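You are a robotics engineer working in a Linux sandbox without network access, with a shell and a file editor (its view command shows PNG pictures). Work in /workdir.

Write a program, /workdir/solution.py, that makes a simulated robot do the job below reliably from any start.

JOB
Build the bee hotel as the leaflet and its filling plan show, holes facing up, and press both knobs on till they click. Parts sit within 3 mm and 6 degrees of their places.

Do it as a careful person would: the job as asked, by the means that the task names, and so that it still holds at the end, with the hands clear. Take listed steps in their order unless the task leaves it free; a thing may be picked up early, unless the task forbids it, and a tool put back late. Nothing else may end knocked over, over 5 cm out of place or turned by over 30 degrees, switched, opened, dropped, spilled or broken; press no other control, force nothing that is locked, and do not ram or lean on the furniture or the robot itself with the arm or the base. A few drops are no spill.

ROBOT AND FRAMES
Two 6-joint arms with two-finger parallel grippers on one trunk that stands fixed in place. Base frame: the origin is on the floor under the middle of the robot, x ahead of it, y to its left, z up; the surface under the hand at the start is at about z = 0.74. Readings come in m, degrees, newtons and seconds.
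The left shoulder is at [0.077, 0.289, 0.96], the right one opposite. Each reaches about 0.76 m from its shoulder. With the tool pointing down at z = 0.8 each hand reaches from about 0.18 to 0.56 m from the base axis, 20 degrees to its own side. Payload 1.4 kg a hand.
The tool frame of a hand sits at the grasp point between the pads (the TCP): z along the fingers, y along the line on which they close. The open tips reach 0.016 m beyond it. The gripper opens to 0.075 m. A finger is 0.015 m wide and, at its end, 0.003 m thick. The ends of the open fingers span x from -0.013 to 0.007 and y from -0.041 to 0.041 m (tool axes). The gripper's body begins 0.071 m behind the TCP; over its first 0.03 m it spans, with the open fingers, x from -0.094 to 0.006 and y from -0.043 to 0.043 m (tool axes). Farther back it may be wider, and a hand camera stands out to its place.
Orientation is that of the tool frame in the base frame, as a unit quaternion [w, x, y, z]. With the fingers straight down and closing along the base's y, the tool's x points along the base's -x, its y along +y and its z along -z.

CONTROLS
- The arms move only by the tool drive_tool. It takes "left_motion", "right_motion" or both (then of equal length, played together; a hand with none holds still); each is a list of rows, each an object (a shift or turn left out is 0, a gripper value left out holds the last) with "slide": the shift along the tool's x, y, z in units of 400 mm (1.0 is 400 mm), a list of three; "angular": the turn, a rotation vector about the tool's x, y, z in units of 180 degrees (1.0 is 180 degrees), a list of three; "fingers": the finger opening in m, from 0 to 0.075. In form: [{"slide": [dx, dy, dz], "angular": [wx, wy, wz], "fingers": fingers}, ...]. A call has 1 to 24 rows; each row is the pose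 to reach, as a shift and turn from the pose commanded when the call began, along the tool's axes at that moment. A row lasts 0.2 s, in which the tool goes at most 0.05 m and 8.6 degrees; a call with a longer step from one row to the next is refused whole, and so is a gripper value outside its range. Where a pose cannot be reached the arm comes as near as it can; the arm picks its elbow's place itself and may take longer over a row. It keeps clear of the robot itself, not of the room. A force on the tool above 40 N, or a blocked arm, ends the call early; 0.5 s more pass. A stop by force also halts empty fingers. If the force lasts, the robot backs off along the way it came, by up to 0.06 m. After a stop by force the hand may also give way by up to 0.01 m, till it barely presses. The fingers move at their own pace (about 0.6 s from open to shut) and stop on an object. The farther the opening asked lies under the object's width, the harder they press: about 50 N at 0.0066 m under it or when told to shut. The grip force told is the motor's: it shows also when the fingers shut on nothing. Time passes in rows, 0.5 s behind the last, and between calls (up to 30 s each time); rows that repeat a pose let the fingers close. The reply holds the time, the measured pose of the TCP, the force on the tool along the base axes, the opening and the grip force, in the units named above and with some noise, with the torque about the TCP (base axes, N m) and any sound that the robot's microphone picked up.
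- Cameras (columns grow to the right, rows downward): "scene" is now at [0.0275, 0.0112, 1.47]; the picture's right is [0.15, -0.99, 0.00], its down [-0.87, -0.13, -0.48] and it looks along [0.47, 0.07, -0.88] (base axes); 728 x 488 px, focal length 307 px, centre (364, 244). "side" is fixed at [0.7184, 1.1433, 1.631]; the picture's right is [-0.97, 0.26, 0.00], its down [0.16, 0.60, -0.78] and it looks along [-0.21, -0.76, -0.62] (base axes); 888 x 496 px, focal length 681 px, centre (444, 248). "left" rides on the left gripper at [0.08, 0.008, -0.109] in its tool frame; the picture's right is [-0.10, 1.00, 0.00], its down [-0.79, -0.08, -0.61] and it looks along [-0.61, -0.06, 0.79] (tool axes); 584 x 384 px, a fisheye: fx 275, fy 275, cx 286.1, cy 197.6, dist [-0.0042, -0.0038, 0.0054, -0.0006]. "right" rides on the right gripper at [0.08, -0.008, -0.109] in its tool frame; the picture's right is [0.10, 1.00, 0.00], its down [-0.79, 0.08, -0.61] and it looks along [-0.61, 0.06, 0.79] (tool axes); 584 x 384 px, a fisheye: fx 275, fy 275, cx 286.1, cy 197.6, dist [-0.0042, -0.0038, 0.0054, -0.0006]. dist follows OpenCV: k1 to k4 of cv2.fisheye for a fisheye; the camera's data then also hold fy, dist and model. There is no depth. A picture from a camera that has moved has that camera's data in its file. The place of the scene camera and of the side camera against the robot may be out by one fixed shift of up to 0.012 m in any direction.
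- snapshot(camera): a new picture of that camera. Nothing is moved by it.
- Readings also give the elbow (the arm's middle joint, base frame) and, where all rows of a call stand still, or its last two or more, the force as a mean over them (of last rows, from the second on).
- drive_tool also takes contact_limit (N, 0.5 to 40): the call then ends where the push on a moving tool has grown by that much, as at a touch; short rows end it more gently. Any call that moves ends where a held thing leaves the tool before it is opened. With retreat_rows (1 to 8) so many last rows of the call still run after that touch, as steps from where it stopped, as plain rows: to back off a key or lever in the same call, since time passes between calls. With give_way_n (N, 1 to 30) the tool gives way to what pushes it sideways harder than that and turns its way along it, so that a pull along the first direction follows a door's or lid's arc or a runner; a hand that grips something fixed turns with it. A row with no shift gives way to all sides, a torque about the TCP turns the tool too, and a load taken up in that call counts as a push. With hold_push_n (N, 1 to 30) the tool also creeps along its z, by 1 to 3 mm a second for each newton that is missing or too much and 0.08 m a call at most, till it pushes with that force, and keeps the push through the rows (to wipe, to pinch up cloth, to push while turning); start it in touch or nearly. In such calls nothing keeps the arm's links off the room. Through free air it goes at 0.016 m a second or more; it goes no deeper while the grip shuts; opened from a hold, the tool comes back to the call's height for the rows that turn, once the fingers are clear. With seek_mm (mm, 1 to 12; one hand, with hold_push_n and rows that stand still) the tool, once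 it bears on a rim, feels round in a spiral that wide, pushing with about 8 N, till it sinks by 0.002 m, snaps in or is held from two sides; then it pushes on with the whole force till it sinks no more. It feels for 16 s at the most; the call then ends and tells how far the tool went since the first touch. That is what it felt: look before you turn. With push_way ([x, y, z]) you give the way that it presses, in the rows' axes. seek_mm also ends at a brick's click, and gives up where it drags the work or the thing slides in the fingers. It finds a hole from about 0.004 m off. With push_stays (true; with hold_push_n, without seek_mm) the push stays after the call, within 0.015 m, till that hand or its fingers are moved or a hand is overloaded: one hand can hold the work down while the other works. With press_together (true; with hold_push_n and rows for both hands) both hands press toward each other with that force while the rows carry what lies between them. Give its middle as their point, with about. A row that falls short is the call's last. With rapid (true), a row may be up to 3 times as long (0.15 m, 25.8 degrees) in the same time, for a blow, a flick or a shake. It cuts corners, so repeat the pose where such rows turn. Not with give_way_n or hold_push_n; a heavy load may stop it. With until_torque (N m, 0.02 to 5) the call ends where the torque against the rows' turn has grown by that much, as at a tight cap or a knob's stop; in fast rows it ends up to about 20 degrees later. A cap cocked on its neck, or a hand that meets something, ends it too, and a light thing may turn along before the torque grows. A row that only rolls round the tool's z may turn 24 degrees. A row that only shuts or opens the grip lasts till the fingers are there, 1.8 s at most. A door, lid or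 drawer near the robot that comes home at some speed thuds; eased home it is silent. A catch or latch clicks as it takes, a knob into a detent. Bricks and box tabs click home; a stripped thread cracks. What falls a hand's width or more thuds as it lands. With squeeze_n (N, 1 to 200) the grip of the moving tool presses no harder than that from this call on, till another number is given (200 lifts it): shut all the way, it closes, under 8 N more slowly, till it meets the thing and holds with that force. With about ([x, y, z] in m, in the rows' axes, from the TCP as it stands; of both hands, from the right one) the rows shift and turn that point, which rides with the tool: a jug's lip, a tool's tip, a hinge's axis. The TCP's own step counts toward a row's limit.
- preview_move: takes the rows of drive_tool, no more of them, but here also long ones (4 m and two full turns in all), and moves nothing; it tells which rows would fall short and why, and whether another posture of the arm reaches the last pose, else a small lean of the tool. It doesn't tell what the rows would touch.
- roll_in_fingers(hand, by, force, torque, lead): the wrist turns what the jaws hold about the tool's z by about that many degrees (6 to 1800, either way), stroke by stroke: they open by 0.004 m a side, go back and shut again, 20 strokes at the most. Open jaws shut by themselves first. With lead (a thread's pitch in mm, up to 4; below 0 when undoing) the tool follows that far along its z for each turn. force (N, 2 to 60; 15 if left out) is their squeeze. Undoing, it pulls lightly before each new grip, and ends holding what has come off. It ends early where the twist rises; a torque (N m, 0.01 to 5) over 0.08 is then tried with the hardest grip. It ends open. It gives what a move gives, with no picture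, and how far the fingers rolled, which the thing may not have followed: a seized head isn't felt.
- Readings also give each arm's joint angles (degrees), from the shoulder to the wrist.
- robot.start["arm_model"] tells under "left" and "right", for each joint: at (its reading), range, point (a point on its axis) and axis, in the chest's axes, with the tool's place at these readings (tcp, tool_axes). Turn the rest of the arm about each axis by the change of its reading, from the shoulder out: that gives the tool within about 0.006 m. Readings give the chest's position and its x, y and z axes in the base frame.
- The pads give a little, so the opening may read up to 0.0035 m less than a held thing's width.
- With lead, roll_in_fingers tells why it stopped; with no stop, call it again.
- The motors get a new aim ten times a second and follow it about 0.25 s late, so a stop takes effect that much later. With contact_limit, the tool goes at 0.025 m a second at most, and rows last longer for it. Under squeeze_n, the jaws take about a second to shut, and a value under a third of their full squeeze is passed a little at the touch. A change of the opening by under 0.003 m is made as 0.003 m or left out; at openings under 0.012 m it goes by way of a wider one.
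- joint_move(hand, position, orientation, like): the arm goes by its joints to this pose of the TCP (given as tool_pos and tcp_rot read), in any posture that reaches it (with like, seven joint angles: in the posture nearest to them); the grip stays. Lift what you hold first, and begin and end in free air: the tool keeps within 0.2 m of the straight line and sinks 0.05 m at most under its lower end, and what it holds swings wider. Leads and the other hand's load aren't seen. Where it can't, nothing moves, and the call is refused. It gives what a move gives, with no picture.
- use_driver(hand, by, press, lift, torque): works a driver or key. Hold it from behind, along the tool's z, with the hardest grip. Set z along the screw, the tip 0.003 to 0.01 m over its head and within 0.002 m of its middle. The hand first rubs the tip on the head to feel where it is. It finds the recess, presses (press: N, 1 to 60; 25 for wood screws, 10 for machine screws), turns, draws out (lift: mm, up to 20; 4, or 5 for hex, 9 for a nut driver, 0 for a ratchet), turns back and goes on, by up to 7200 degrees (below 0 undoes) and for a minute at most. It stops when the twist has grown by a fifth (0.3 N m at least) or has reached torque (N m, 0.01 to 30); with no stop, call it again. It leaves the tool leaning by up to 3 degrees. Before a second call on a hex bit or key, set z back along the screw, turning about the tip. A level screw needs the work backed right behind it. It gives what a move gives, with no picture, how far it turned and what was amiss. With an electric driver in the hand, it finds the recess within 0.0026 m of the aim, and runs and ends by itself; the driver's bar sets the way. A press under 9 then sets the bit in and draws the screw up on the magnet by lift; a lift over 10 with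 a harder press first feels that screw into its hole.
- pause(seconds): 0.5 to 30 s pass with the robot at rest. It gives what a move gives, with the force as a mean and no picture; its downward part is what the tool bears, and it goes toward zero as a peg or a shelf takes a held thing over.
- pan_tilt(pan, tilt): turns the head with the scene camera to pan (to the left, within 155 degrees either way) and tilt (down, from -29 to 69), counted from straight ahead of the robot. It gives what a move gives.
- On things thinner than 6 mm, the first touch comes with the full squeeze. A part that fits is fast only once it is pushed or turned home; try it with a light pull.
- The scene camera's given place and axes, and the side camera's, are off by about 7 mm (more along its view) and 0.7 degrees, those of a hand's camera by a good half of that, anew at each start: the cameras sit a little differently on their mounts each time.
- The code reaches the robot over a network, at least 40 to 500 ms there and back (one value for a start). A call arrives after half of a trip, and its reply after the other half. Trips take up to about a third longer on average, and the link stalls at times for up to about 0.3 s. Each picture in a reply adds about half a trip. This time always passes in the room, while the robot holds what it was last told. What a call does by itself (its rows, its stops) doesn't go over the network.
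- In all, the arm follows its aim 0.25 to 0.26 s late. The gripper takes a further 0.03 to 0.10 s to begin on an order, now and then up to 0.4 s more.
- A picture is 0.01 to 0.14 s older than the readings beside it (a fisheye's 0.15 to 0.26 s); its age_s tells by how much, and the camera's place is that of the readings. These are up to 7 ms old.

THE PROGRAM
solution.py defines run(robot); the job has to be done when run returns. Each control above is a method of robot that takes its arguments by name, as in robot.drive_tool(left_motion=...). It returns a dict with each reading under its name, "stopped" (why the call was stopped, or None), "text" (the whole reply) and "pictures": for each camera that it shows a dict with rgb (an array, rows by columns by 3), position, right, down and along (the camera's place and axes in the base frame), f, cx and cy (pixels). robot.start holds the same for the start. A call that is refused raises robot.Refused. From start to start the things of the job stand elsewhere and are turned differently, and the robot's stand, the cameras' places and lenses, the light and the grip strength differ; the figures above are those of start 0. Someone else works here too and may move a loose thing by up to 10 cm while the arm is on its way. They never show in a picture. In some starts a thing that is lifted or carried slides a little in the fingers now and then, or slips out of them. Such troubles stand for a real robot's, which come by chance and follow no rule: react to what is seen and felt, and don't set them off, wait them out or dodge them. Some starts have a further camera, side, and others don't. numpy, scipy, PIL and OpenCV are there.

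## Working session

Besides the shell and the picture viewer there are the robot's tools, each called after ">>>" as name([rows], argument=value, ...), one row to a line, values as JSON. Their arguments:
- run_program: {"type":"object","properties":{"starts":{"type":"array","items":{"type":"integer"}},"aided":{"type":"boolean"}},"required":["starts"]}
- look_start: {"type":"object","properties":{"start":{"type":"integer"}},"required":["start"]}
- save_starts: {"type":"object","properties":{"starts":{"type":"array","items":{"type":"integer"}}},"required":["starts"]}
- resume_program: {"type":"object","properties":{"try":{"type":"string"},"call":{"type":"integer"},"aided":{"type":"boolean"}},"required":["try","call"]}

Start 0 reads:
time: 0.0
left_tool_pos: [0.3168, 0.1074, 0.9831]
left_tcp_rot: [0.003, 0.0, 1.0, -0.01]
left_wrist_force: [-0.2, 0.1, 0.4]
left_torque: [0.0, -0.02, 0.0]
left_width: 0.075
left_grip_force: 0.1
left_joint angles: [32.2, 18.0, 0.0, 83.0, 78.2, 89.2, 32.3]
left_elbow: [0.1462, 0.2459, 1.2111]
right_tool_pos: [0.309, -0.1401, 0.9856]
right_tcp_rot: [0.016, -0.002, 1.0, 0.004]
right_wrist_force: [-0.2, 0.5, -0.1]
right_torque: [-0.02, -0.03, 0.02]
right_width: 0.075
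right_grip_force: 0.1
right_joint angles: [28.9, 11.9, 0.0, 89.9, 76.5, 90.5, 28.7]
right_elbow: [0.1249, -0.2637, 1.2181]
chest position: [0.0001, -0.0001, 0.96]
chest axes: [[1.0, 0.0, 0.0], [0.0, 1.0, 0.0], [0.0, 0.0, 1.0]]
head pan, tilt: [8.7, 61.6]
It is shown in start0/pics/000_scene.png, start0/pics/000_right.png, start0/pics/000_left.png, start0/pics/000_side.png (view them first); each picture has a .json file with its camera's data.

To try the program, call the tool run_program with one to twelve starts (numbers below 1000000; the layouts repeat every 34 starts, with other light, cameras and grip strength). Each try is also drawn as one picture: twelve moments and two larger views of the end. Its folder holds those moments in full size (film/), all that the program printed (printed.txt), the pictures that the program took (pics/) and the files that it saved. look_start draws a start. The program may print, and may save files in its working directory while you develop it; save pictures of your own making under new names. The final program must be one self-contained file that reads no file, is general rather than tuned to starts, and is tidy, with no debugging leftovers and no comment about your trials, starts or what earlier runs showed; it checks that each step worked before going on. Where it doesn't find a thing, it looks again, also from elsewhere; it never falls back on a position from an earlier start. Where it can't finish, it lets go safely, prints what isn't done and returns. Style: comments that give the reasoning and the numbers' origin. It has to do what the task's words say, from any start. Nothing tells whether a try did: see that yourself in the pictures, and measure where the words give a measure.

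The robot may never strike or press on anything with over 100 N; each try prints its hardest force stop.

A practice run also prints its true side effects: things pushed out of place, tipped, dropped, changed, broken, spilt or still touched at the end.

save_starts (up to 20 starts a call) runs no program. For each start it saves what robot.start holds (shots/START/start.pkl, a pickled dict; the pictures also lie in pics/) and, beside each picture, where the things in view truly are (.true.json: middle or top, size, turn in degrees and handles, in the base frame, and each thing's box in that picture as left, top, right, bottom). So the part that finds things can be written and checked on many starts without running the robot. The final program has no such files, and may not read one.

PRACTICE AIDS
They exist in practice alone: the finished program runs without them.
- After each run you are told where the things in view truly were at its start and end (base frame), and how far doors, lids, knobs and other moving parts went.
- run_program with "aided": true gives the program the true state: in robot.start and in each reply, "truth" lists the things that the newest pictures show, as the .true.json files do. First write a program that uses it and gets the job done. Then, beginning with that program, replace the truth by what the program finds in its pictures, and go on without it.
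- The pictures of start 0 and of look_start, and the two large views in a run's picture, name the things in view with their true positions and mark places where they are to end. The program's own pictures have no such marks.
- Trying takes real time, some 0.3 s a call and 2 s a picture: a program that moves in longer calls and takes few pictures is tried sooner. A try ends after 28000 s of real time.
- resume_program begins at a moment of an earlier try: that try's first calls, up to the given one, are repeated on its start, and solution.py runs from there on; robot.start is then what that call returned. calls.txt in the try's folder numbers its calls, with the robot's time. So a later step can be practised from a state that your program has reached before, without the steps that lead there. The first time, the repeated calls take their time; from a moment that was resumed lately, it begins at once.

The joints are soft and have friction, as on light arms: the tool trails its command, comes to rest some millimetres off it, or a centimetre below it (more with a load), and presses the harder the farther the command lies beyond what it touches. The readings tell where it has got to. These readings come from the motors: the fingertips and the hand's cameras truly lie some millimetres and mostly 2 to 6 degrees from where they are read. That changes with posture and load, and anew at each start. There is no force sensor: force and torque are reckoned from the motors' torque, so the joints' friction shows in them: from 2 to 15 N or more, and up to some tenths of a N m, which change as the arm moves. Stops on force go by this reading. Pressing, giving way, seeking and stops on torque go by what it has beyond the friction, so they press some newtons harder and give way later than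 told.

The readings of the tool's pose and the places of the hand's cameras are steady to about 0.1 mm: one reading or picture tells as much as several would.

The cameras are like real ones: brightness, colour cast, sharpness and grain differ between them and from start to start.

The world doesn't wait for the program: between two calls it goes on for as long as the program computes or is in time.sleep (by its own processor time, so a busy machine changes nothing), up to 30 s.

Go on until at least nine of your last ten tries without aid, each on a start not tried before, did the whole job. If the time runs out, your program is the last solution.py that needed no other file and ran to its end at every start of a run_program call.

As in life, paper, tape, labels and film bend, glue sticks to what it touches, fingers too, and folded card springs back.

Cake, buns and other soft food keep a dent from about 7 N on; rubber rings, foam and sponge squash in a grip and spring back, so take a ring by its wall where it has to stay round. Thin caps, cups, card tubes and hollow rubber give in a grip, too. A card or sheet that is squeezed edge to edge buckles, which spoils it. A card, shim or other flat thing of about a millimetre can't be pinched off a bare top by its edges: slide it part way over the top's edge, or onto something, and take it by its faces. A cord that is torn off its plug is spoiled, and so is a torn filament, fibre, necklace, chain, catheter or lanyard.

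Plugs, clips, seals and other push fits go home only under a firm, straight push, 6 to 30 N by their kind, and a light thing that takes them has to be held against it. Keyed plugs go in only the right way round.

```bash
cd /workdir; ls -laR . | head -50; cat start0/pics/*.json; nproc; free -g
```

```text
.:
total 16
drwxr-xr-x  4 agent agent 4096 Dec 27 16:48 .
drwxr-xr-x 22 root  root  4096 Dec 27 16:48 ..
drwxr-xr-x  2 agent agent 4096 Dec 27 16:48 pics
drwxr-xr-x  3 agent agent 4096 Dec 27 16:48 start0

./pics:
total 8
drwxr-xr-x 2 agent agent 4096 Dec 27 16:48 .
drwxr-xr-x 4 agent agent 4096 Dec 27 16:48 ..

./start0:
total 12
drwxr-xr-x 3 agent agent 4096 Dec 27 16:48 .
drwxr-xr-x 4 agent agent 4096 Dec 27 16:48 ..
drwxr-xr-x 2 agent agent 4096 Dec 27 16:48 pics

./start0/pics:
total 1904
drwxr-xr-x 2 agent agent   4096 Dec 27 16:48 .
drwxr-xr-x 3 agent agent   4096 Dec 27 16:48 ..
-rw-r--r-- 1 agent agent    275 Jan  1  1970 000_left.json
-rw-r--r-- 1 agent agent 355219 Jan  1  1970 000_left.png
-rw-r--r-- 1 agent agent    277 Jan  1  1970 000_right.json
-rw-r--r-- 1 agent agent 329173 Jan  1  1970 000_right.png
-rw-r--r-- 1 agent agent    196 Jan  1  1970 000_scene.json
-rw-r--r-- 1 agent agent 511843 Jan  1  1970 000_scene.png
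-rw-r--r-- 1 agent agent    197 Jan  1  1970 000_side.json
-rw-r--r-- 1 agent agent 721814 Jan  1  1970 000_side.png
{"position": [0.2368, 0.1181, 1.0916], "right": [0.0963, 0.9952, -0.021], "down": [0.7837, -0.0628, 0.6179], "along": [0.6136, -0.076, -0.786], "f": 275.0, "cx": 286.1, "cy": 197.6, "fy": 275.0, "dist": [-0.0042, -0.0038, 0.0054, -0.0006], "model": "fisheye", "age_s": 0.249}{"position": [0.2263, -0.1495, 1.0942], "right": [-0.1014, 0.9948, 0.0033], "down": [0.7673, 0.0761, 0.6368], "along": [0.6332, 0.0671, -0.7711], "f": 275.0, "cx": 286.1, "cy": 197.6, "fy": 275.0, "dist": [-0.0042, -0.0038, 0.0054, -0.0006], "model": "fisheye", "age_s": 0.203}{"position": [0.0275, 0.0112, 1.47], "right": [0.1516, -0.9884, 0.0], "down": [-0.8694, -0.1333, -0.4757], "along": [0.4702, 0.0721, -0.8796], "f": 307.0, "cx": 364.0, "cy": 244.0, "age_s": 0.035}{"position": [0.7184, 1.1433, 1.631], "right": [-0.9652, 0.2616, 0.0], "down": [0.1621, 0.5982, -0.7848], "along": [-0.2053, -0.7574, -0.6198], "f": 681.4, "cx": 444.0, "cy": 248.0, "age_s": 0.047}2
               total        used        free      shared  buff/cache   available
Mem:               3           0           3           0           0           3
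Swap:              0           0           0
```

View /workdir/start0/pics/000_scene.png

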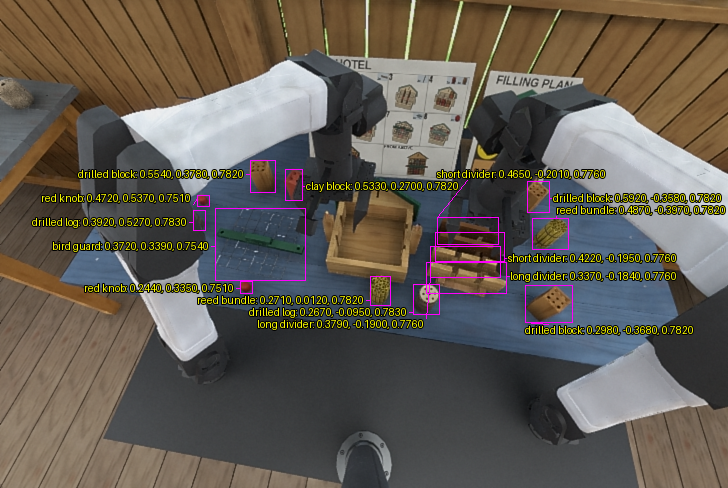

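View /workdir/start0/pics/000_right.png

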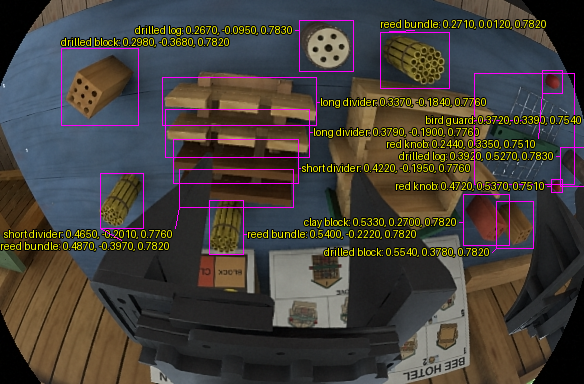

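View /workdir/start0/pics/000_left.png

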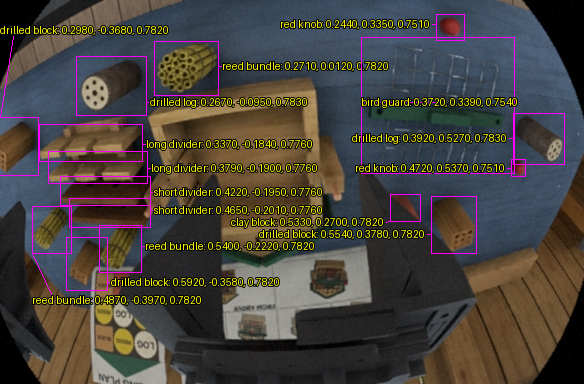

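View /workdir/start0/pics/000_side.png

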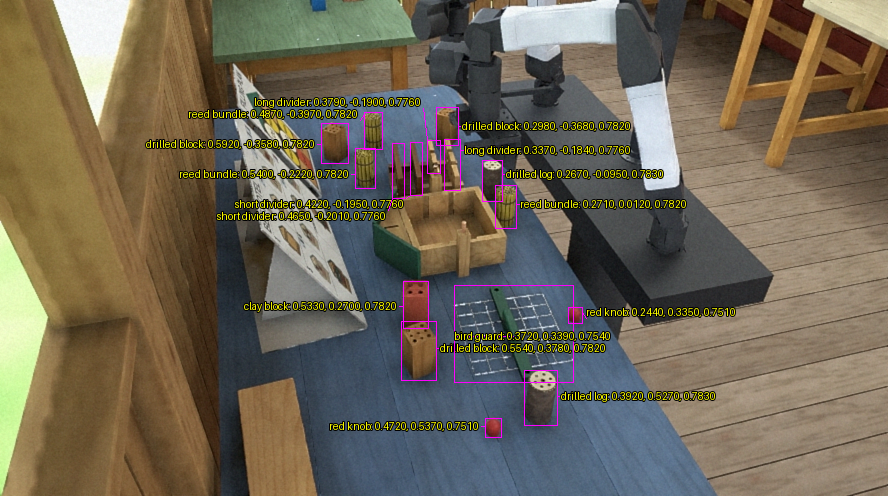

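>>> save_starts(starts=[0,1,2,3,4,5,6,7,8,9,10,11,12,13,14,15,16,17,18,19])

```text
shots/0: start.pkl, pics/000_scene.true.json, pics/000_right.true.json, pics/000_left.true.json, pics/000_side.true.json
shots/1: start.pkl, pics/000_scene.true.json, pics/000_right.true.json, pics/000_left.true.json, pics/000_side.true.json
shots/2: start.pkl, pics/000_scene.true.json, pics/000_right.true.json, pics/000_left.true.json, pics/000_side.true.json
shots/3: start.pkl, pics/000_scene.true.json, pics/000_right.true.json, pics/000_left.true.json, pics/000_side.true.json
shots/4: start.pkl, pics/000_scene.true.json, pics/000_right.true.json, pics/000_left.true.json, pics/000_side.true.json
shots/5: start.pkl, pics/000_scene.true.json, pics/000_right.true.json, pics/000_left.true.json, pics/000_side.true.json
shots/6: start.pkl, pics/000_scene.true.json, pics/000_right.true.json, pics/000_left.true.json, pics/000_side.true.json
shots/7: start.pkl, pics/000_scene.true.json, pics/000_right.true.json, pics/000_left.true.json, pics/000_side.true.json
shots/8: start.pkl, pics/000_scene.true.json, pics/000_right.true.json, pics/000_left.true.json, pics/000_side.true.json
shots/9: start.pkl, pics/000_scene.true.json, pics/000_right.true.json, pics/000_left.true.json, pics/000_side.true.json
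shots/10: start.pkl, pics/000_scene.true.json, pics/000_right.true.json, pics/000_left.true.json, pics/000_side.true.json
shots/11: start.pkl, pics/000_scene.true.json, pics/000_right.true.json, pics/000_left.true.json, pics/000_side.true.json
shots/12: start.pkl, pics/000_scene.true.json, pics/000_right.true.json, pics/000_left.true.json, pics/000_side.true.json
shots/13: start.pkl, pics/000_scene.true.json, pics/000_right.true.json, pics/000_left.true.json, pics/000_side.true.json
shots/14: start.pkl, pics/000_scene.true.json, pics/000_right.true.json, pics/000_left.true.json, pics/000_side.true.json
shots/15: start.pkl, pics/000_scene.true.json, pics/000_right.true.json, pics/000_left.true.json, pics/000_side.true.json
shots/16: start.pkl, pics/000_scene.true.json, pics/000_right.true.json, pics/000_left.true.json, pics/000_side.true.json
shots/17: start.pkl, pics/000_scene.true.json, pics/000_right.true.json, pics/000_left.true.json, pics/000_side.true.json
shots/18: start.pkl, pics/000_scene.true.json, pics/000_right.true.json, pics/000_left.true.json, pics/000_side.true.json
shots/19: start.pkl, pics/000_scene.true.json, pics/000_right.true.json, pics/000_left.true.json, pics/000_side.true.json
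```

>>> look_start(start=1)

```text
time: 0.0
left_tool_pos: [0.2752, 0.0156, 0.9826]
left_tcp_rot: [0.009, 0.004, 1.0, -0.002]
left_wrist_force: [-0.8, -0.5, 0.1]
left_torque: [-0.01, -0.01, -0.01]
left_width: 0.0749
left_grip_force: 0.1
left_joint angles: [48.0, 24.7, 0.0, 73.7, 80.8, 90.6, 47.6]
left_elbow: [0.1469, 0.203, 1.2]
right_tool_pos: [0.2671, -0.1996, 1.0341]
right_tcp_rot: [0.001, 0.0, 1.0, 0.007]
right_wrist_force: [0.1, 0.3, -1.1]
right_torque: [-0.01, 0.02, -0.04]
right_width: 0.0749
right_grip_force: 0.0
right_joint angles: [21.4, 0.4, 0.0, 91.9, 87.4, 89.4, 21.4]
right_elbow: [0.0801, -0.292, 1.224]
chest position: [-0.0, 0.0002, 0.96]
chest axes: [[1.0, 0.0, 0.0], [0.0, 1.0, 0.0], [0.0, 0.0, 1.0]]
head pan, tilt: [2.5, 61.3]
pictures: runs/002_start1/pics/000_scene.png, runs/002_start1/pics/000_right.png, runs/002_start1/pics/000_left.png, runs/002_start1/pics/000_side.png
```

```bash
cd /workdir; cat shots/0/pics/000_scene.true.json; echo; python3 -c "
import pickle
d=pickle.load(open('shots/0/start.pkl','rb'))
for k,v in d.items():
    if k=='pictures':
        for c,p in v.items(): print(c,{a:(b if a!='rgb' else b.shape) for a,b in p.items()})
    else: print(k,repr(v))
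"; python3 -V; pip list 2>/dev/null; which gcc g++ cc clang
```

```text
{"time_s": 0.0, "things": [{"name": "long divider", "centre": [0.337, -0.184, 0.776], "size": [0.172, 0.012, 0.06], "yaw": -97.0, "tilt": 0, "foot_top_z": [0.746, 0.806], "box": [426, 262, 506, 293]}, {"name": "short divider", "centre": [0.422, -0.195, 0.776], "size": [0.16, 0.012, 0.06], "yaw": -97.0, "tilt": 0, "foot_top_z": [0.746, 0.806], "box": [435, 232, 504, 261]}, {"name": "long divider", "centre": [0.379, -0.19, 0.776], "size": [0.172, 0.012, 0.06], "yaw": -97.0, "tilt": 0, "foot_top_z": [0.746, 0.806], "box": [430, 246, 500, 277]}, {"name": "short divider", "centre": [0.465, -0.201, 0.776], "size": [0.16, 0.012, 0.06], "yaw": -97.0, "tilt": 0, "foot_top_z": [0.746, 0.806], "box": [437, 217, 498, 244]}, {"name": "drilled block", "centre": [0.592, -0.358, 0.782], "size": [0.044, 0.044, 0.085], "yaw": 135.0, "tilt": 0, "foot_top_z": [0.74, 0.825], "box": [527, 181, 549, 212]}, {"name": "clay block", "centre": [0.533, 0.27, 0.782], "size": [0.044, 0.044, 0.085], "yaw": -15.0, "tilt": 0, "foot_top_z": [0.74, 0.825], "box": [285, 169, 302, 200]}, {"name": "drilled block", "centre": [0.298, -0.368, 0.782], "size": [0.044, 0.044, 0.085], "yaw": 44.0, "tilt": 0, "foot_top_z": [0.74, 0.825], "box": [525, 285, 572, 322]}, {"name": "reed bundle", "centre": [0.487, -0.397, 0.782], "size": [0.044, 0.044, 0.085], "yaw": 177.0, "tilt": 0, "foot_top_z": [0.74, 0.825], "box": [532, 218, 568, 249]}, {"name": "drilled log", "centre": [0.267, -0.095, 0.783], "size": [0.043, 0.043, 0.085], "yaw": 101.0, "tilt": 0, "foot_top_z": [0.74, 0.825], "box": [413, 284, 439, 314]}, {"name": "reed bundle", "centre": [0.54, -0.222, 0.782], "size": [0.044, 0.044, 0.085], "yaw": -109.0, "tilt": 0, "foot_top_z": [0.74, 0.825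]}, {"name": "drilled log", "centre": [0.392, 0.527, 0.783], "size": [0.043, 0.043, 0.085], "yaw": 60.0, "tilt": 0, "foot_top_z": [0.74, 0.825], "box": [193, 210, 205, 230]}, {"name": "reed bundle", "centre": [0.271, 0.012, 0.782], "size": [0.044, 0.044, 0.085], "yaw": -3.0, "tilt": 0, "foot_top_z": [0.74, 0.825], "box": [370, 276, 390, 305]}, {"name": "drilled block", "centre": [0.554, 0.378, 0.782], "size": [0.044, 0.044, 0.085], "yaw": 103.0, "tilt": 0, "foot_top_z": [0.74, 0.825], "box": [250, 160, 275, 192]}, {"name": "bird guard", "centre": [0.372, 0.339, 0.754], "size": [0.236, 0.178, 0.028], "yaw": -94.0, "tilt": 0, "foot_top_z": [0.74, 0.768], "box": [215, 208, 305, 280]}, {"name": "red knob", "centre": [0.472, 0.537, 0.751], "size": [0.024, 0.024, 0.023], "yaw": 63.0, "tilt": 0, "foot_top_z": [0.74, 0.763], "box": [197, 195, 209, 206]}, {"name": "red knob", "centre": [0.244, 0.335, 0.751], "size": [0.024, 0.024, 0.023], "yaw": 92.0, "tilt": 0, "foot_top_z": [0.74, 0.763], "box": [240, 281, 252, 293]}]}
stopped None
text 'time: 0.0\nleft_tool_pos: [0.3168, 0.1074, 0.9831]\nleft_tcp_rot: [0.003, 0.0, 1.0, -0.01]\nleft_wrist_force: [-0.2, 0.1, 0.4]\nleft_torque: [0.0, -0.02, 0.0]\nleft_width: 0.075\nleft_grip_force: 0.1\nleft_joint angles: [32.2, 18.0, 0.0, 83.0, 78.2, 89.2, 32.3]\nleft_elbow: [0.1462, 0.2459, 1.2111]\nright_tool_pos: [0.309, -0.1401, 0.9856]\nright_tcp_rot: [0.016, -0.002, 1.0, 0.004]\nright_wrist_force: [-0.2, 0.5, -0.1]\nright_torque: [-0.02, -0.03, 0.02]\nright_width: 0.075\nright_grip_force: 0.1\nright_joint angles: [28.9, 11.9, 0.0, 89.9, 76.5, 90.5, 28.7]\nright_elbow: [0.1249, -0.2637, 1.2181]\nchest position: [0.0001, -0.0001, 0.96]\nchest axes: [[1.0, 0.0, 0.0], [0.0, 1.0, 0.0], [0.0, 0.0, 1.0]]\nhead pan, tilt: [8.7, 61.6]'
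time 0.0
left_tool_pos [0.3168, 0.1074, 0.9831]
left_tcp_rot [0.003, 0.0, 1.0, -0.01]
left_wrist_force [-0.2, 0.1, 0.4]
left_torque [0.0, -0.02, 0.0]
left_width 0.075
left_grip_force 0.1
left_joint angles [32.2, 18.0, 0.0, 83.0, 78.2, 89.2, 32.3]
left_elbow [0.1462, 0.2459, 1.2111]
right_tool_pos [0.309, -0.1401, 0.9856]
right_tcp_rot [0.016, -0.002, 1.0, 0.004]
right_wrist_force [-0.2, 0.5, -0.1]
right_torque [-0.02, -0.03, 0.02]
right_width 0.075
right_grip_force 0.1
right_joint angles [28.9, 11.9, 0.0, 89.9, 76.5, 90.5, 28.7]
right_elbow [0.1249, -0.2637, 1.2181]
chest position [0.0001, -0.0001, 0.96]
chest axes [[1.0, 0.0, 0.0], [0.0, 1.0, 0.0], [0.0, 0.0, 1.0]]
head pan, tilt [8.7, 61.6]
scene {'position': array([0.0275, 0.0112, 1.47  ]), 'right': array([ 0.1516, -0.9884,  0.    ]), 'down': array([-0.8694, -0.1333, -0.4757]), 'along': array([ 0.4702,  0.0721, -0.8796]), 'f': 307.0, 'cx': 364.0, 'cy': 244.0, 'age_s': 0.035, 'rgb': (488, 728, 3)}
right {'position': array([ 0.2263, -0.1495,  1.0942]), 'right': array([-0.1014,  0.9948,  0.0033]), 'down': array([0.7673, 0.0761, 0.6368]), 'along': array([ 0.6332,  0.0671, -0.7711]), 'f': 275.0, 'cx': 286.1, 'cy': 197.6, 'fy': 275.0, 'dist': array([-0.0042, -0.0038,  0.0054, -0.0006]), 'model': 'fisheye', 'age_s': 0.203, 'rgb': (384, 584, 3)}
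left {'position': array([0.2368, 0.1181, 1.0916]), 'right': array([ 0.0963,  0.9952, -0.021 ]), 'down': array([ 0.7837, -0.0628,  0.6179]), 'along': array([ 0.6136, -0.076 , -0.786 ]), 'f': 275.0, 'cx': 286.1, 'cy': 197.6, 'fy': 275.0, 'dist': array([-0.0042, -0.0038,  0.0054, -0.0006]), 'model': 'fisheye', 'age_s': 0.249, 'rgb': (384, 584, 3)}
side {'position': array([0.7184, 1.1433, 1.631 ]), 'right': array([-0.9652,  0.2616,  0.    ]), 'down': array([ 0.1621,  0.5982, -0.7848]), 'along': array([-0.2053, -0.7574, -0.6198]), 'f': 681.4, 'cx': 444.0, 'cy': 248.0, 'age_s': 0.047, 'rgb': (496, 888, 3)}
arm_model {'left': {'at': [32.24, 17.95, 0.0, 82.98, 78.16, 89.17, 32.27], 'range': [[-148.0, 173.0], [-88.0, 118.0], [0.0, 0.0], [2.0, 175.0], [-88.0, 88.0], [2.0, 178.0], [-118.0, 118.0]], 'point': [[0.06, 0.3, -0.0409], [0.0769, 0.2893, 0.0], [0.0769, 0.2893, 0.0], [0.1457, 0.2459, 0.2511], [0.3588, 0.1115, 0.2636], [0.3932, 0.0898, 0.1902], [0.36, 0.1102, 0.1543]], 'axis': [[0.0, 0.0, -1.0], [0.5334, 0.8458, 0.0], [0.0, 0.0, 0.0], [0.5334, 0.8458, 0.0], [0.5334, 0.8458, 0.0], [0.8457, -0.5334, 0.0159], [-0.0057, 0.0207, 0.9998]], 'slides': [False, False, False, False, False, False, False], 'tcp': [0.3168, 0.1074, 0.0231], 'tool_axes': [[-1.0, -0.0005, -0.0057], [-0.0003, 0.9998, -0.0207], [0.0057, -0.0207, -0.9998]]}, 'right': {'at': [28.89, 11.9, 0.0, 89.86, 76.47, 90.5, 28.7], 'range': [[-148.0, 173.0], [-88.0, 118.0], [0.0, 0.0], [2.0, 175.0], [-88.0, 88.0], [2.0, 178.0], [-118.0, 118.0]], 'point': [[0.06, -0.3, -0.0409], [0.0775, -0.2903, 0.0], [0.0775, -0.2903, 0.0], [0.1252, -0.264, 0.2583], [0.3459, -0.1422, 0.2671], [0.3825, -0.122, 0.1944], [0.349, -0.1409, 0.1579]], 'axis': [[0.0, 0.0, 1.0], [-0.4832, 0.8755, 0.0], [0.0, 0.0, 0.0], [-0.4832, 0.8755, 0.0], [-0.4832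, 0.8755, 0.0], [-0.8751, -0.483, -0.0309], [0.0313, 0.0072, -0.9995]], 'slides': [False, False, False, False, False, False, False], 'tcp': [0.3091, -0.1401, 0.0256], 'tool_axes': [[-0.9995, -0.0031, -0.0313], [-0.0033, 1.0, 0.0071], [0.0313, 0.0072, -0.9995]]}}
Python 3.13.15which: no gcc in (/usr/local/sbin:/usr/local/bin:/usr/sbin:/usr/bin:/sbin:/bin)
which: no g++ in (/usr/local/sbin:/usr/local/bin:/usr/sbin:/usr/bin:/sbin:/bin)
which: no cc in (/usr/local/sbin:/usr/local/bin:/usr/sbin:/usr/bin:/sbin:/bin)
which: no clang in (/usr/local/sbin:/usr/local/bin:/usr/sbin:/usr/bin:/sbin:/bin)
```

View /workdir/runs/002_start1/pics/000_scene.png

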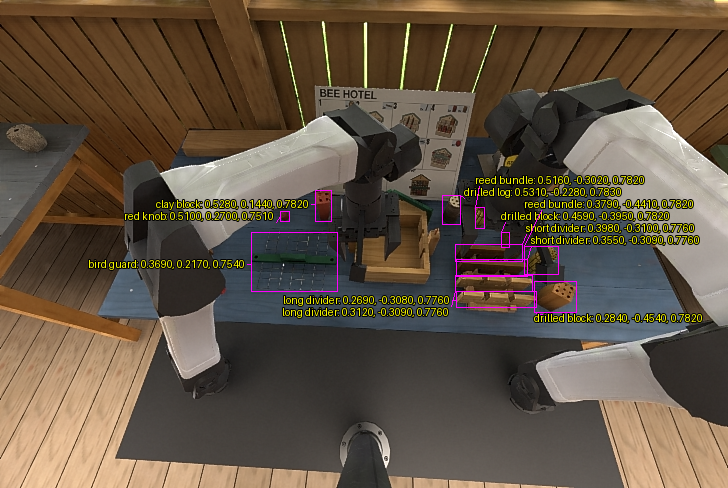

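View /workdir/shots/0/pics/000_side.png

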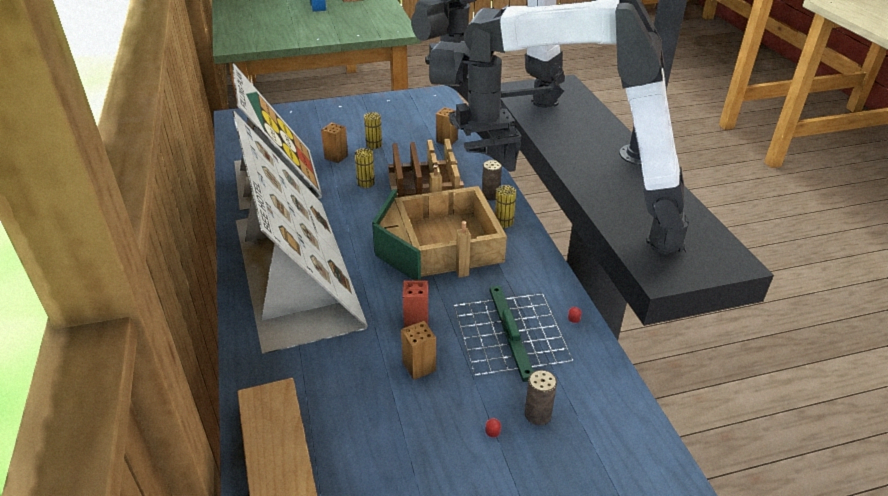

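```bash
cd /workdir; python3 -c "
import numpy, scipy, cv2, PIL; print(numpy.__version__, scipy.__version__, cv2.__version__, PIL.__version__)"
python3 -c "import matplotlib" ; python3 -c "import torch"; python3 -c "import mujoco"; python3 -c "import sklearn"; python3 -c "import numba"
mkdir -p tmp; python3 - <<'E'
import cv2, numpy as np
for k in range(2):
    ims=[cv2.imread(f'shots/{i}/pics/000_scene.png')[40:380,100:660] for i in range(k*9,k*9+9)]
    cv2.imwrite(f'tmp/m{k}.png',np.vstack([np.hstack(ims[i*3:i*3+3]) for i in range(3)]))
E
```

```text
2.3.5 1.16.1 4.12.0 12.3.0Traceback (most recent call last):
  File "<string>", line 1, in <module>
    import matplotlib
ModuleNotFoundError: No module named 'matplotlib'
Traceback (most recent call last):
  File "<string>", line 1, in <module>
    import torch
ModuleNotFoundError: No module named 'torch'
Traceback (most recent call last):
  File "<string>", line 1, in <module>
    import sklearn
ModuleNotFoundError: No module named 'sklearn'
Traceback (most recent call last):
  File "<string>", line 1, in <module>
    import numba
ModuleNotFoundError: No module named 'numba'
```

View /workdir/tmp/m0.png

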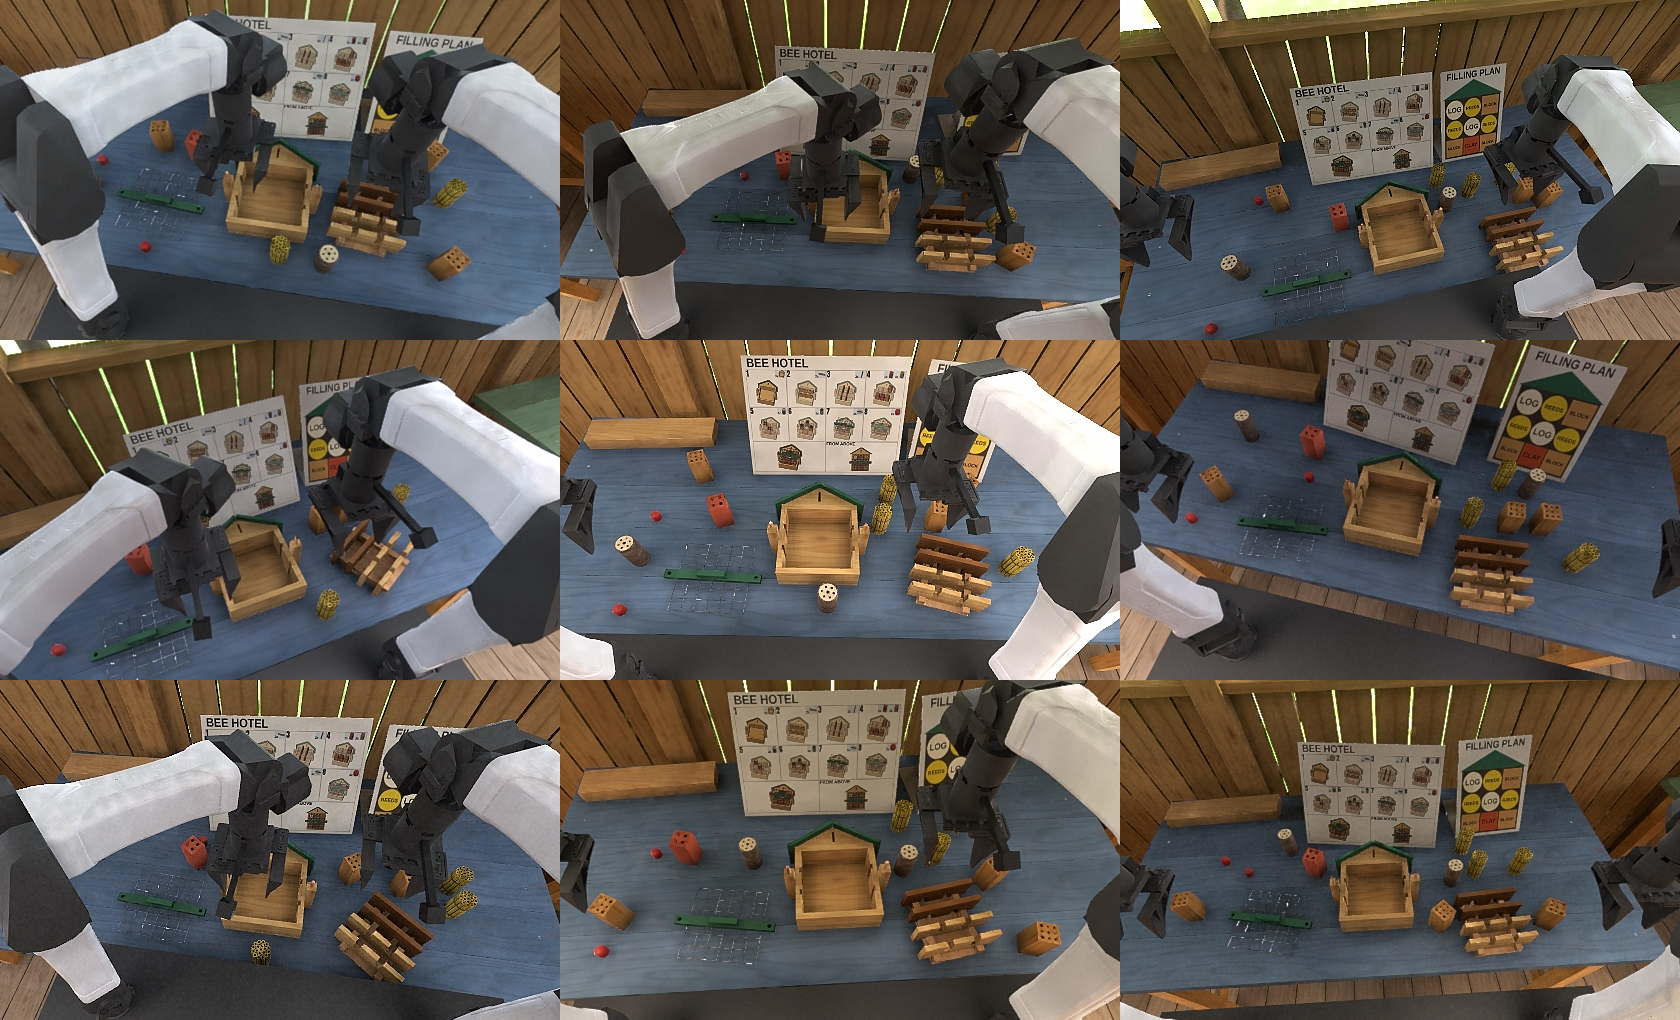

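>>> save_starts(starts=[20,21,22,23,24,25,26,27,28,29,30,31,32,33])

```text
shots/20: start.pkl, pics/000_scene.true.json, pics/000_right.true.json, pics/000_left.true.json, pics/000_side.true.json
shots/21: start.pkl, pics/000_scene.true.json, pics/000_right.true.json, pics/000_left.true.json, pics/000_side.true.json
shots/22: start.pkl, pics/000_scene.true.json, pics/000_right.true.json, pics/000_left.true.json, pics/000_side.true.json
shots/23: start.pkl, pics/000_scene.true.json, pics/000_right.true.json, pics/000_left.true.json, pics/000_side.true.json
shots/24: start.pkl, pics/000_scene.true.json, pics/000_right.true.json, pics/000_left.true.json, pics/000_side.true.json
shots/25: start.pkl, pics/000_scene.true.json, pics/000_right.true.json, pics/000_left.true.json, pics/000_side.true.json
shots/26: start.pkl, pics/000_scene.true.json, pics/000_right.true.json, pics/000_left.true.json, pics/000_side.true.json
shots/27: start.pkl, pics/000_scene.true.json, pics/000_right.true.json, pics/000_left.true.json, pics/000_side.true.json
shots/28: start.pkl, pics/000_scene.true.json, pics/000_right.true.json, pics/000_left.true.json, pics/000_side.true.json
shots/29: start.pkl, pics/000_scene.true.json, pics/000_right.true.json, pics/000_left.true.json, pics/000_side.true.json
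shots/30: start.pkl, pics/000_scene.true.json, pics/000_right.true.json, pics/000_left.true.json, pics/000_side.true.json
shots/31: start.pkl, pics/000_scene.true.json, pics/000_right.true.json, pics/000_left.true.json, pics/000_side.true.json
shots/32: start.pkl, pics/000_scene.true.json, pics/000_right.true.json, pics/000_left.true.json, pics/000_side.true.json
shots/33: start.pkl, pics/000_scene.true.json, pics/000_right.true.json, pics/000_left.true.json, pics/000_side.true.json
```

```bash
cd /workdir; python3 - <<'E'
import cv2, numpy as np, json, glob, pickle
for k in range(1,4):
    ims=[cv2.imread(f'shots/{min(i,33)}/pics/000_scene.png')[40:380,100:660] for i in range(k*9,k*9+9)]
    cv2.imwrite(f'tmp/m{k}.png',np.vstack([np.hstack(ims[i*3:i*3+3]) for i in range(3)]))
allt={}
for s in range(34):
    th={}
    for f in glob.glob(f'shots/{s}/pics/*.true.json'):
        for t in json.load(open(f))['things']:
            th[(t['name'],tuple(t['centre']))]=t
    d=pickle.load(open(f'shots/{s}/start.pkl','rb'))
    names={}
    for (n,c),t in th.items(): names.setdefault(n,[]).append(t)
    print(s,len(th),list(d['pictures']), 'f',d['pictures']['scene']['f'],d['pictures']['left']['f'],d['pictures']['right']['f'], d['left_tool_pos'],d['right_tool_pos'], d['chest position'])
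    for n,l in names.items(): allt.setdefault(n,[]).extend(l)
for n,l in allt.items():
    c=np.array([t['centre'] for t in l]); sz=np.array([t['size'] for t in l]); y=np.array([t['yaw'] for t in l]); ft=np.array([t['foot_top_z'] for t in l])
    print(n,len(l),c.min(0),c.max(0),sz.min(0),sz.max(0),y.min(),y.max(),ft.min(0),ft.max(0), max(t['tilt'] for t in l))
E
```

```text
0 16 ['scene', 'right', 'left', 'side'] f 307.0 275.0 275.0 [0.3168, 0.1074, 0.9831] [0.309, -0.1401, 0.9856] [0.0001, -0.0001, 0.96]
1 16 ['scene', 'right', 'left', 'side'] f 289.6 275.0 275.0 [0.2752, 0.0156, 0.9826] [0.2671, -0.1996, 1.0341] [-0.0, 0.0002, 0.96]
2 16 ['scene', 'right', 'left', 'side'] f 273.8 275.0 275.0 [0.3149, 0.346, 0.9793] [0.277, -0.3783, 1.0134] [0.0, 0.0, 0.96]
3 16 ['scene', 'right', 'left', 'side'] f 313.3 275.0 275.0 [0.2749, -0.0154, 0.9838] [0.2632, -0.294, 1.022] [-0.0002, -0.0001, 0.9599]
4 16 ['scene', 'right', 'left', 'side'] f 324.2 275.0 275.0 [0.2777, 0.4407, 0.9797] [0.3405, -0.2013, 0.9824] [0.0, 0.0001, 0.9601]
5 16 ['scene', 'right', 'left', 'side'] f 326.4 275.0 275.0 [0.2299, 0.4978, 0.9796] [0.2868, -0.4259, 0.9807] [-0.0001, 0.0, 0.9601]
6 16 ['scene', 'right', 'left', 'side'] f 301.0 275.0 275.0 [0.2634, 0.0722, 0.9824] [0.2876, -0.1689, 1.011] [0.0001, 0.0001, 0.96]
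7 16 ['scene', 'right', 'left', 'side'] f 330.3 275.0 275.0 [0.2894, 0.4196, 0.9793] [0.3235, -0.2254, 1.0048] [0.0001, 0.0001, 0.96]
8 16 ['scene', 'right', 'left', 'side'] f 288.4 275.0 275.0 [0.2774, 0.4414, 0.9809] [0.2409, -0.4829, 0.98] [0.0, 0.0, 0.9599]
9 16 ['scene', 'right', 'left', 'side'] f 376.3 275.0 275.0 [0.2725, 0.0049, 0.9837] [0.3064, -0.2991, 0.9791] [-0.0, -0.0001, 0.96]
10 16 ['scene', 'right', 'left', 'side'] f 338.8 275.0 275.0 [0.2945, 0.4155, 0.9788] [0.2824, -0.1793, 1.0305] [-0.0001, 0.0, 0.9599]
11 16 ['scene', 'right', 'left', 'side'] f 326.8 275.0 275.0 [0.2965, 0.41, 0.9793] [0.3403, -0.2524, 0.9817] [-0.0001, 0.0, 0.9599]
12 16 ['scene', 'right', 'left', 'side'] f 288.4 275.0 275.0 [0.2627, 0.0805, 0.9823] [0.3328, -0.2118, 0.9819] [-0.0, -0.0001, 0.9599]
13 16 ['scene', 'right', 'left', 'side'] f 284.2 275.0 275.0 [0.3012, 0.1418, 1.0049] [0.2995, -0.1455, 0.9819] [-0.0, -0.0001, 0.9602]
14 16 ['scene', 'right', 'left', 'side'] f 304.2 275.0 275.0 [0.2729, -0.0098, 0.9836] [0.2653, -0.2892, 0.9807] [-0.0002, 0.0001, 0.96]
15 16 ['scene', 'right', 'left', 'side'] f 299.9 275.0 275.0 [0.3071, 0.3801, 1.0017] [0.3053, -0.249, 0.9814] [0.0, -0.0, 0.9601]
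16 16 ['scene', 'right', 'left', 'side'] f 374.7 275.0 275.0 [0.2799, 0.4359, 0.9799] [0.243, -0.487, 1.0205] [0.0, 0.0, 0.9599]
17 16 ['scene', 'right', 'left', 'side'] f 305.8 275.0 275.0 [0.2724, 0.0343, 0.9826] [0.3375, -0.2765, 0.9817] [-0.0002, 0.0, 0.96]
18 16 ['scene', 'right', 'left', 'side'] f 322.9 275.0 275.0 [0.2894, 0.4183, 0.9784] [0.3263, -0.2235, 0.9823] [0.0001, -0.0, 0.9598]
19 16 ['scene', 'right', 'left', 'side'] f 350.5 275.0 275.0 [0.2627, 0.0732, 0.9819] [0.3102, -0.2435, 0.9816] [-0.0002, -0.0, 0.9599]
20 16 ['scene', 'right', 'left', 'side'] f 349.8 275.0 275.0 [0.2724, 0.0412, 0.982] [0.3484, -0.2951, 0.9818] [-0.0003, 0.0002, 0.9601]
21 16 ['scene', 'right', 'left', 'side'] f 295.2 275.0 275.0 [0.3018, 0.3912, 0.9795] [0.3118, -0.2446, 1.0028] [-0.0001, 0.0, 0.9599]
22 16 ['scene', 'right', 'left', 'side'] f 279.2 275.0 275.0 [0.2603, 0.0766, 0.9825] [0.3093, -0.1222, 0.9821] [-0.0, -0.0, 0.9599]
23 16 ['scene', 'right', 'left', 'side'] f 337.2 275.0 275.0 [0.2733, 0.0354, 0.9823] [0.2899, -0.2679, 1.0085] [0.0001, 0.0, 0.9602]
24 16 ['scene', 'right', 'left', 'side'] f 346.5 275.0 275.0 [0.3146, 0.346, 0.9841] [0.1594, -0.5373, 0.9809] [-0.0001, 0.0, 0.9599]
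25 16 ['scene', 'right', 'left', 'side'] f 356.8 275.0 275.0 [0.2593, 0.0887, 1.0095] [0.2908, -0.1621, 1.0059] [0.0, 0.0, 0.9601]
26 16 ['scene', 'right', 'left', 'side'] f 364.2 275.0 275.0 [0.2797, 0.4351, 1.013] [0.2893, -0.1681, 1.0308] [-0.0001, 0.0001, 0.96]
27 16 ['scene', 'right', 'left', 'side'] f 355.2 275.0 275.0 [0.2998, 0.1455, 0.9822] [0.2891, -0.1661, 1.0206] [0.0, 0.0003, 0.9601]
28 16 ['scene', 'right', 'left', 'side'] f 305.2 275.0 275.0 [0.2746, 0.0064, 1.0046] [0.2935, -0.3395, 1.0115] [-0.0001, 0.0, 0.9599]
29 16 ['scene', 'right', 'left', 'side'] f 284.9 275.0 275.0 [0.2721, -0.0074, 0.9839] [0.1819, -0.5261, 0.9812] [-0.0, -0.0, 0.96]
30 16 ['scene', 'right', 'left', 'side'] f 273.8 275.0 275.0 [0.3055, 0.1391, 0.9821] [0.2573, -0.4678, 0.9759] [-0.0002, -0.0, 0.96]
31 16 ['scene', 'right', 'left', 'side'] f 357.0 275.0 275.0 [0.2631, 0.0758, 0.9821] [0.3399, -0.2015, 0.9819] [-0.0001, 0.0001, 0.9601]
32 16 ['scene', 'right', 'left', 'side'] f 284.5 275.0 275.0 [0.3, 0.403, 0.9803] [0.3206, -0.2346, 0.9817] [-0.0001, -0.0, 0.96]
33 16 ['scene', 'right', 'left', 'side'] f 362.3 275.0 275.0 [0.2731, 0.0273, 0.9827] [0.3035, -0.2528, 1.0233] [0.0001, -0.0001, 0.9601]
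long divider 68 [ 0.191 -0.481  0.776] [ 0.379 -0.165  0.776] [0.172 0.012 0.06 ] [0.172 0.012 0.06 ] -128.0 -63.0 [0.746 0.806] [0.746 0.806] 0
short divider 68 [ 0.276 -0.471  0.776] [ 0.465 -0.157  0.776] [0.16  0.012 0.06 ] [0.16  0.012 0.06 ] -128.0 -63.0 [0.746 0.806] [0.746 0.806] 0
drilled block 102 [ 0.214 -0.625  0.782] [0.729 0.595 0.782] [0.044 0.044 0.085] [0.044 0.044 0.085] -178.0 175.0 [0.74  0.825] [0.74  0.825] 0
clay block 34 [ 0.19  -0.133  0.782] [0.648 0.45  0.782] [0.044 0.044 0.085] [0.044 0.044 0.085] -177.0 176.0 [0.74  0.825] [0.74  0.825] 0
reed bundle 102 [ 0.202 -0.622  0.782] [0.648 0.041 0.782] [0.044 0.044 0.085] [0.044 0.044 0.085] -177.0 179.0 [0.74  0.825] [0.74  0.825] 0
drilled log 68 [ 0.189 -0.546  0.783] [0.668 0.593 0.783] [0.043 0.043 0.085] [0.043 0.043 0.085] -177.0 178.0 [0.74  0.825] [0.74  0.825] 0
bird guard 34 [0.268 0.11  0.754] [0.45  0.55  0.754] [0.236 0.178 0.028] [0.236 0.178 0.028] -163.0 90.0 [0.74  0.768] [0.74  0.768] 0
red knob 68 [0.206 0.007 0.751] [0.697 0.605 0.751] [0.024 0.024 0.023] [0.024 0.024 0.023] -169.0 175.0 [0.74  0.763] [0.74  0.763] 0
```

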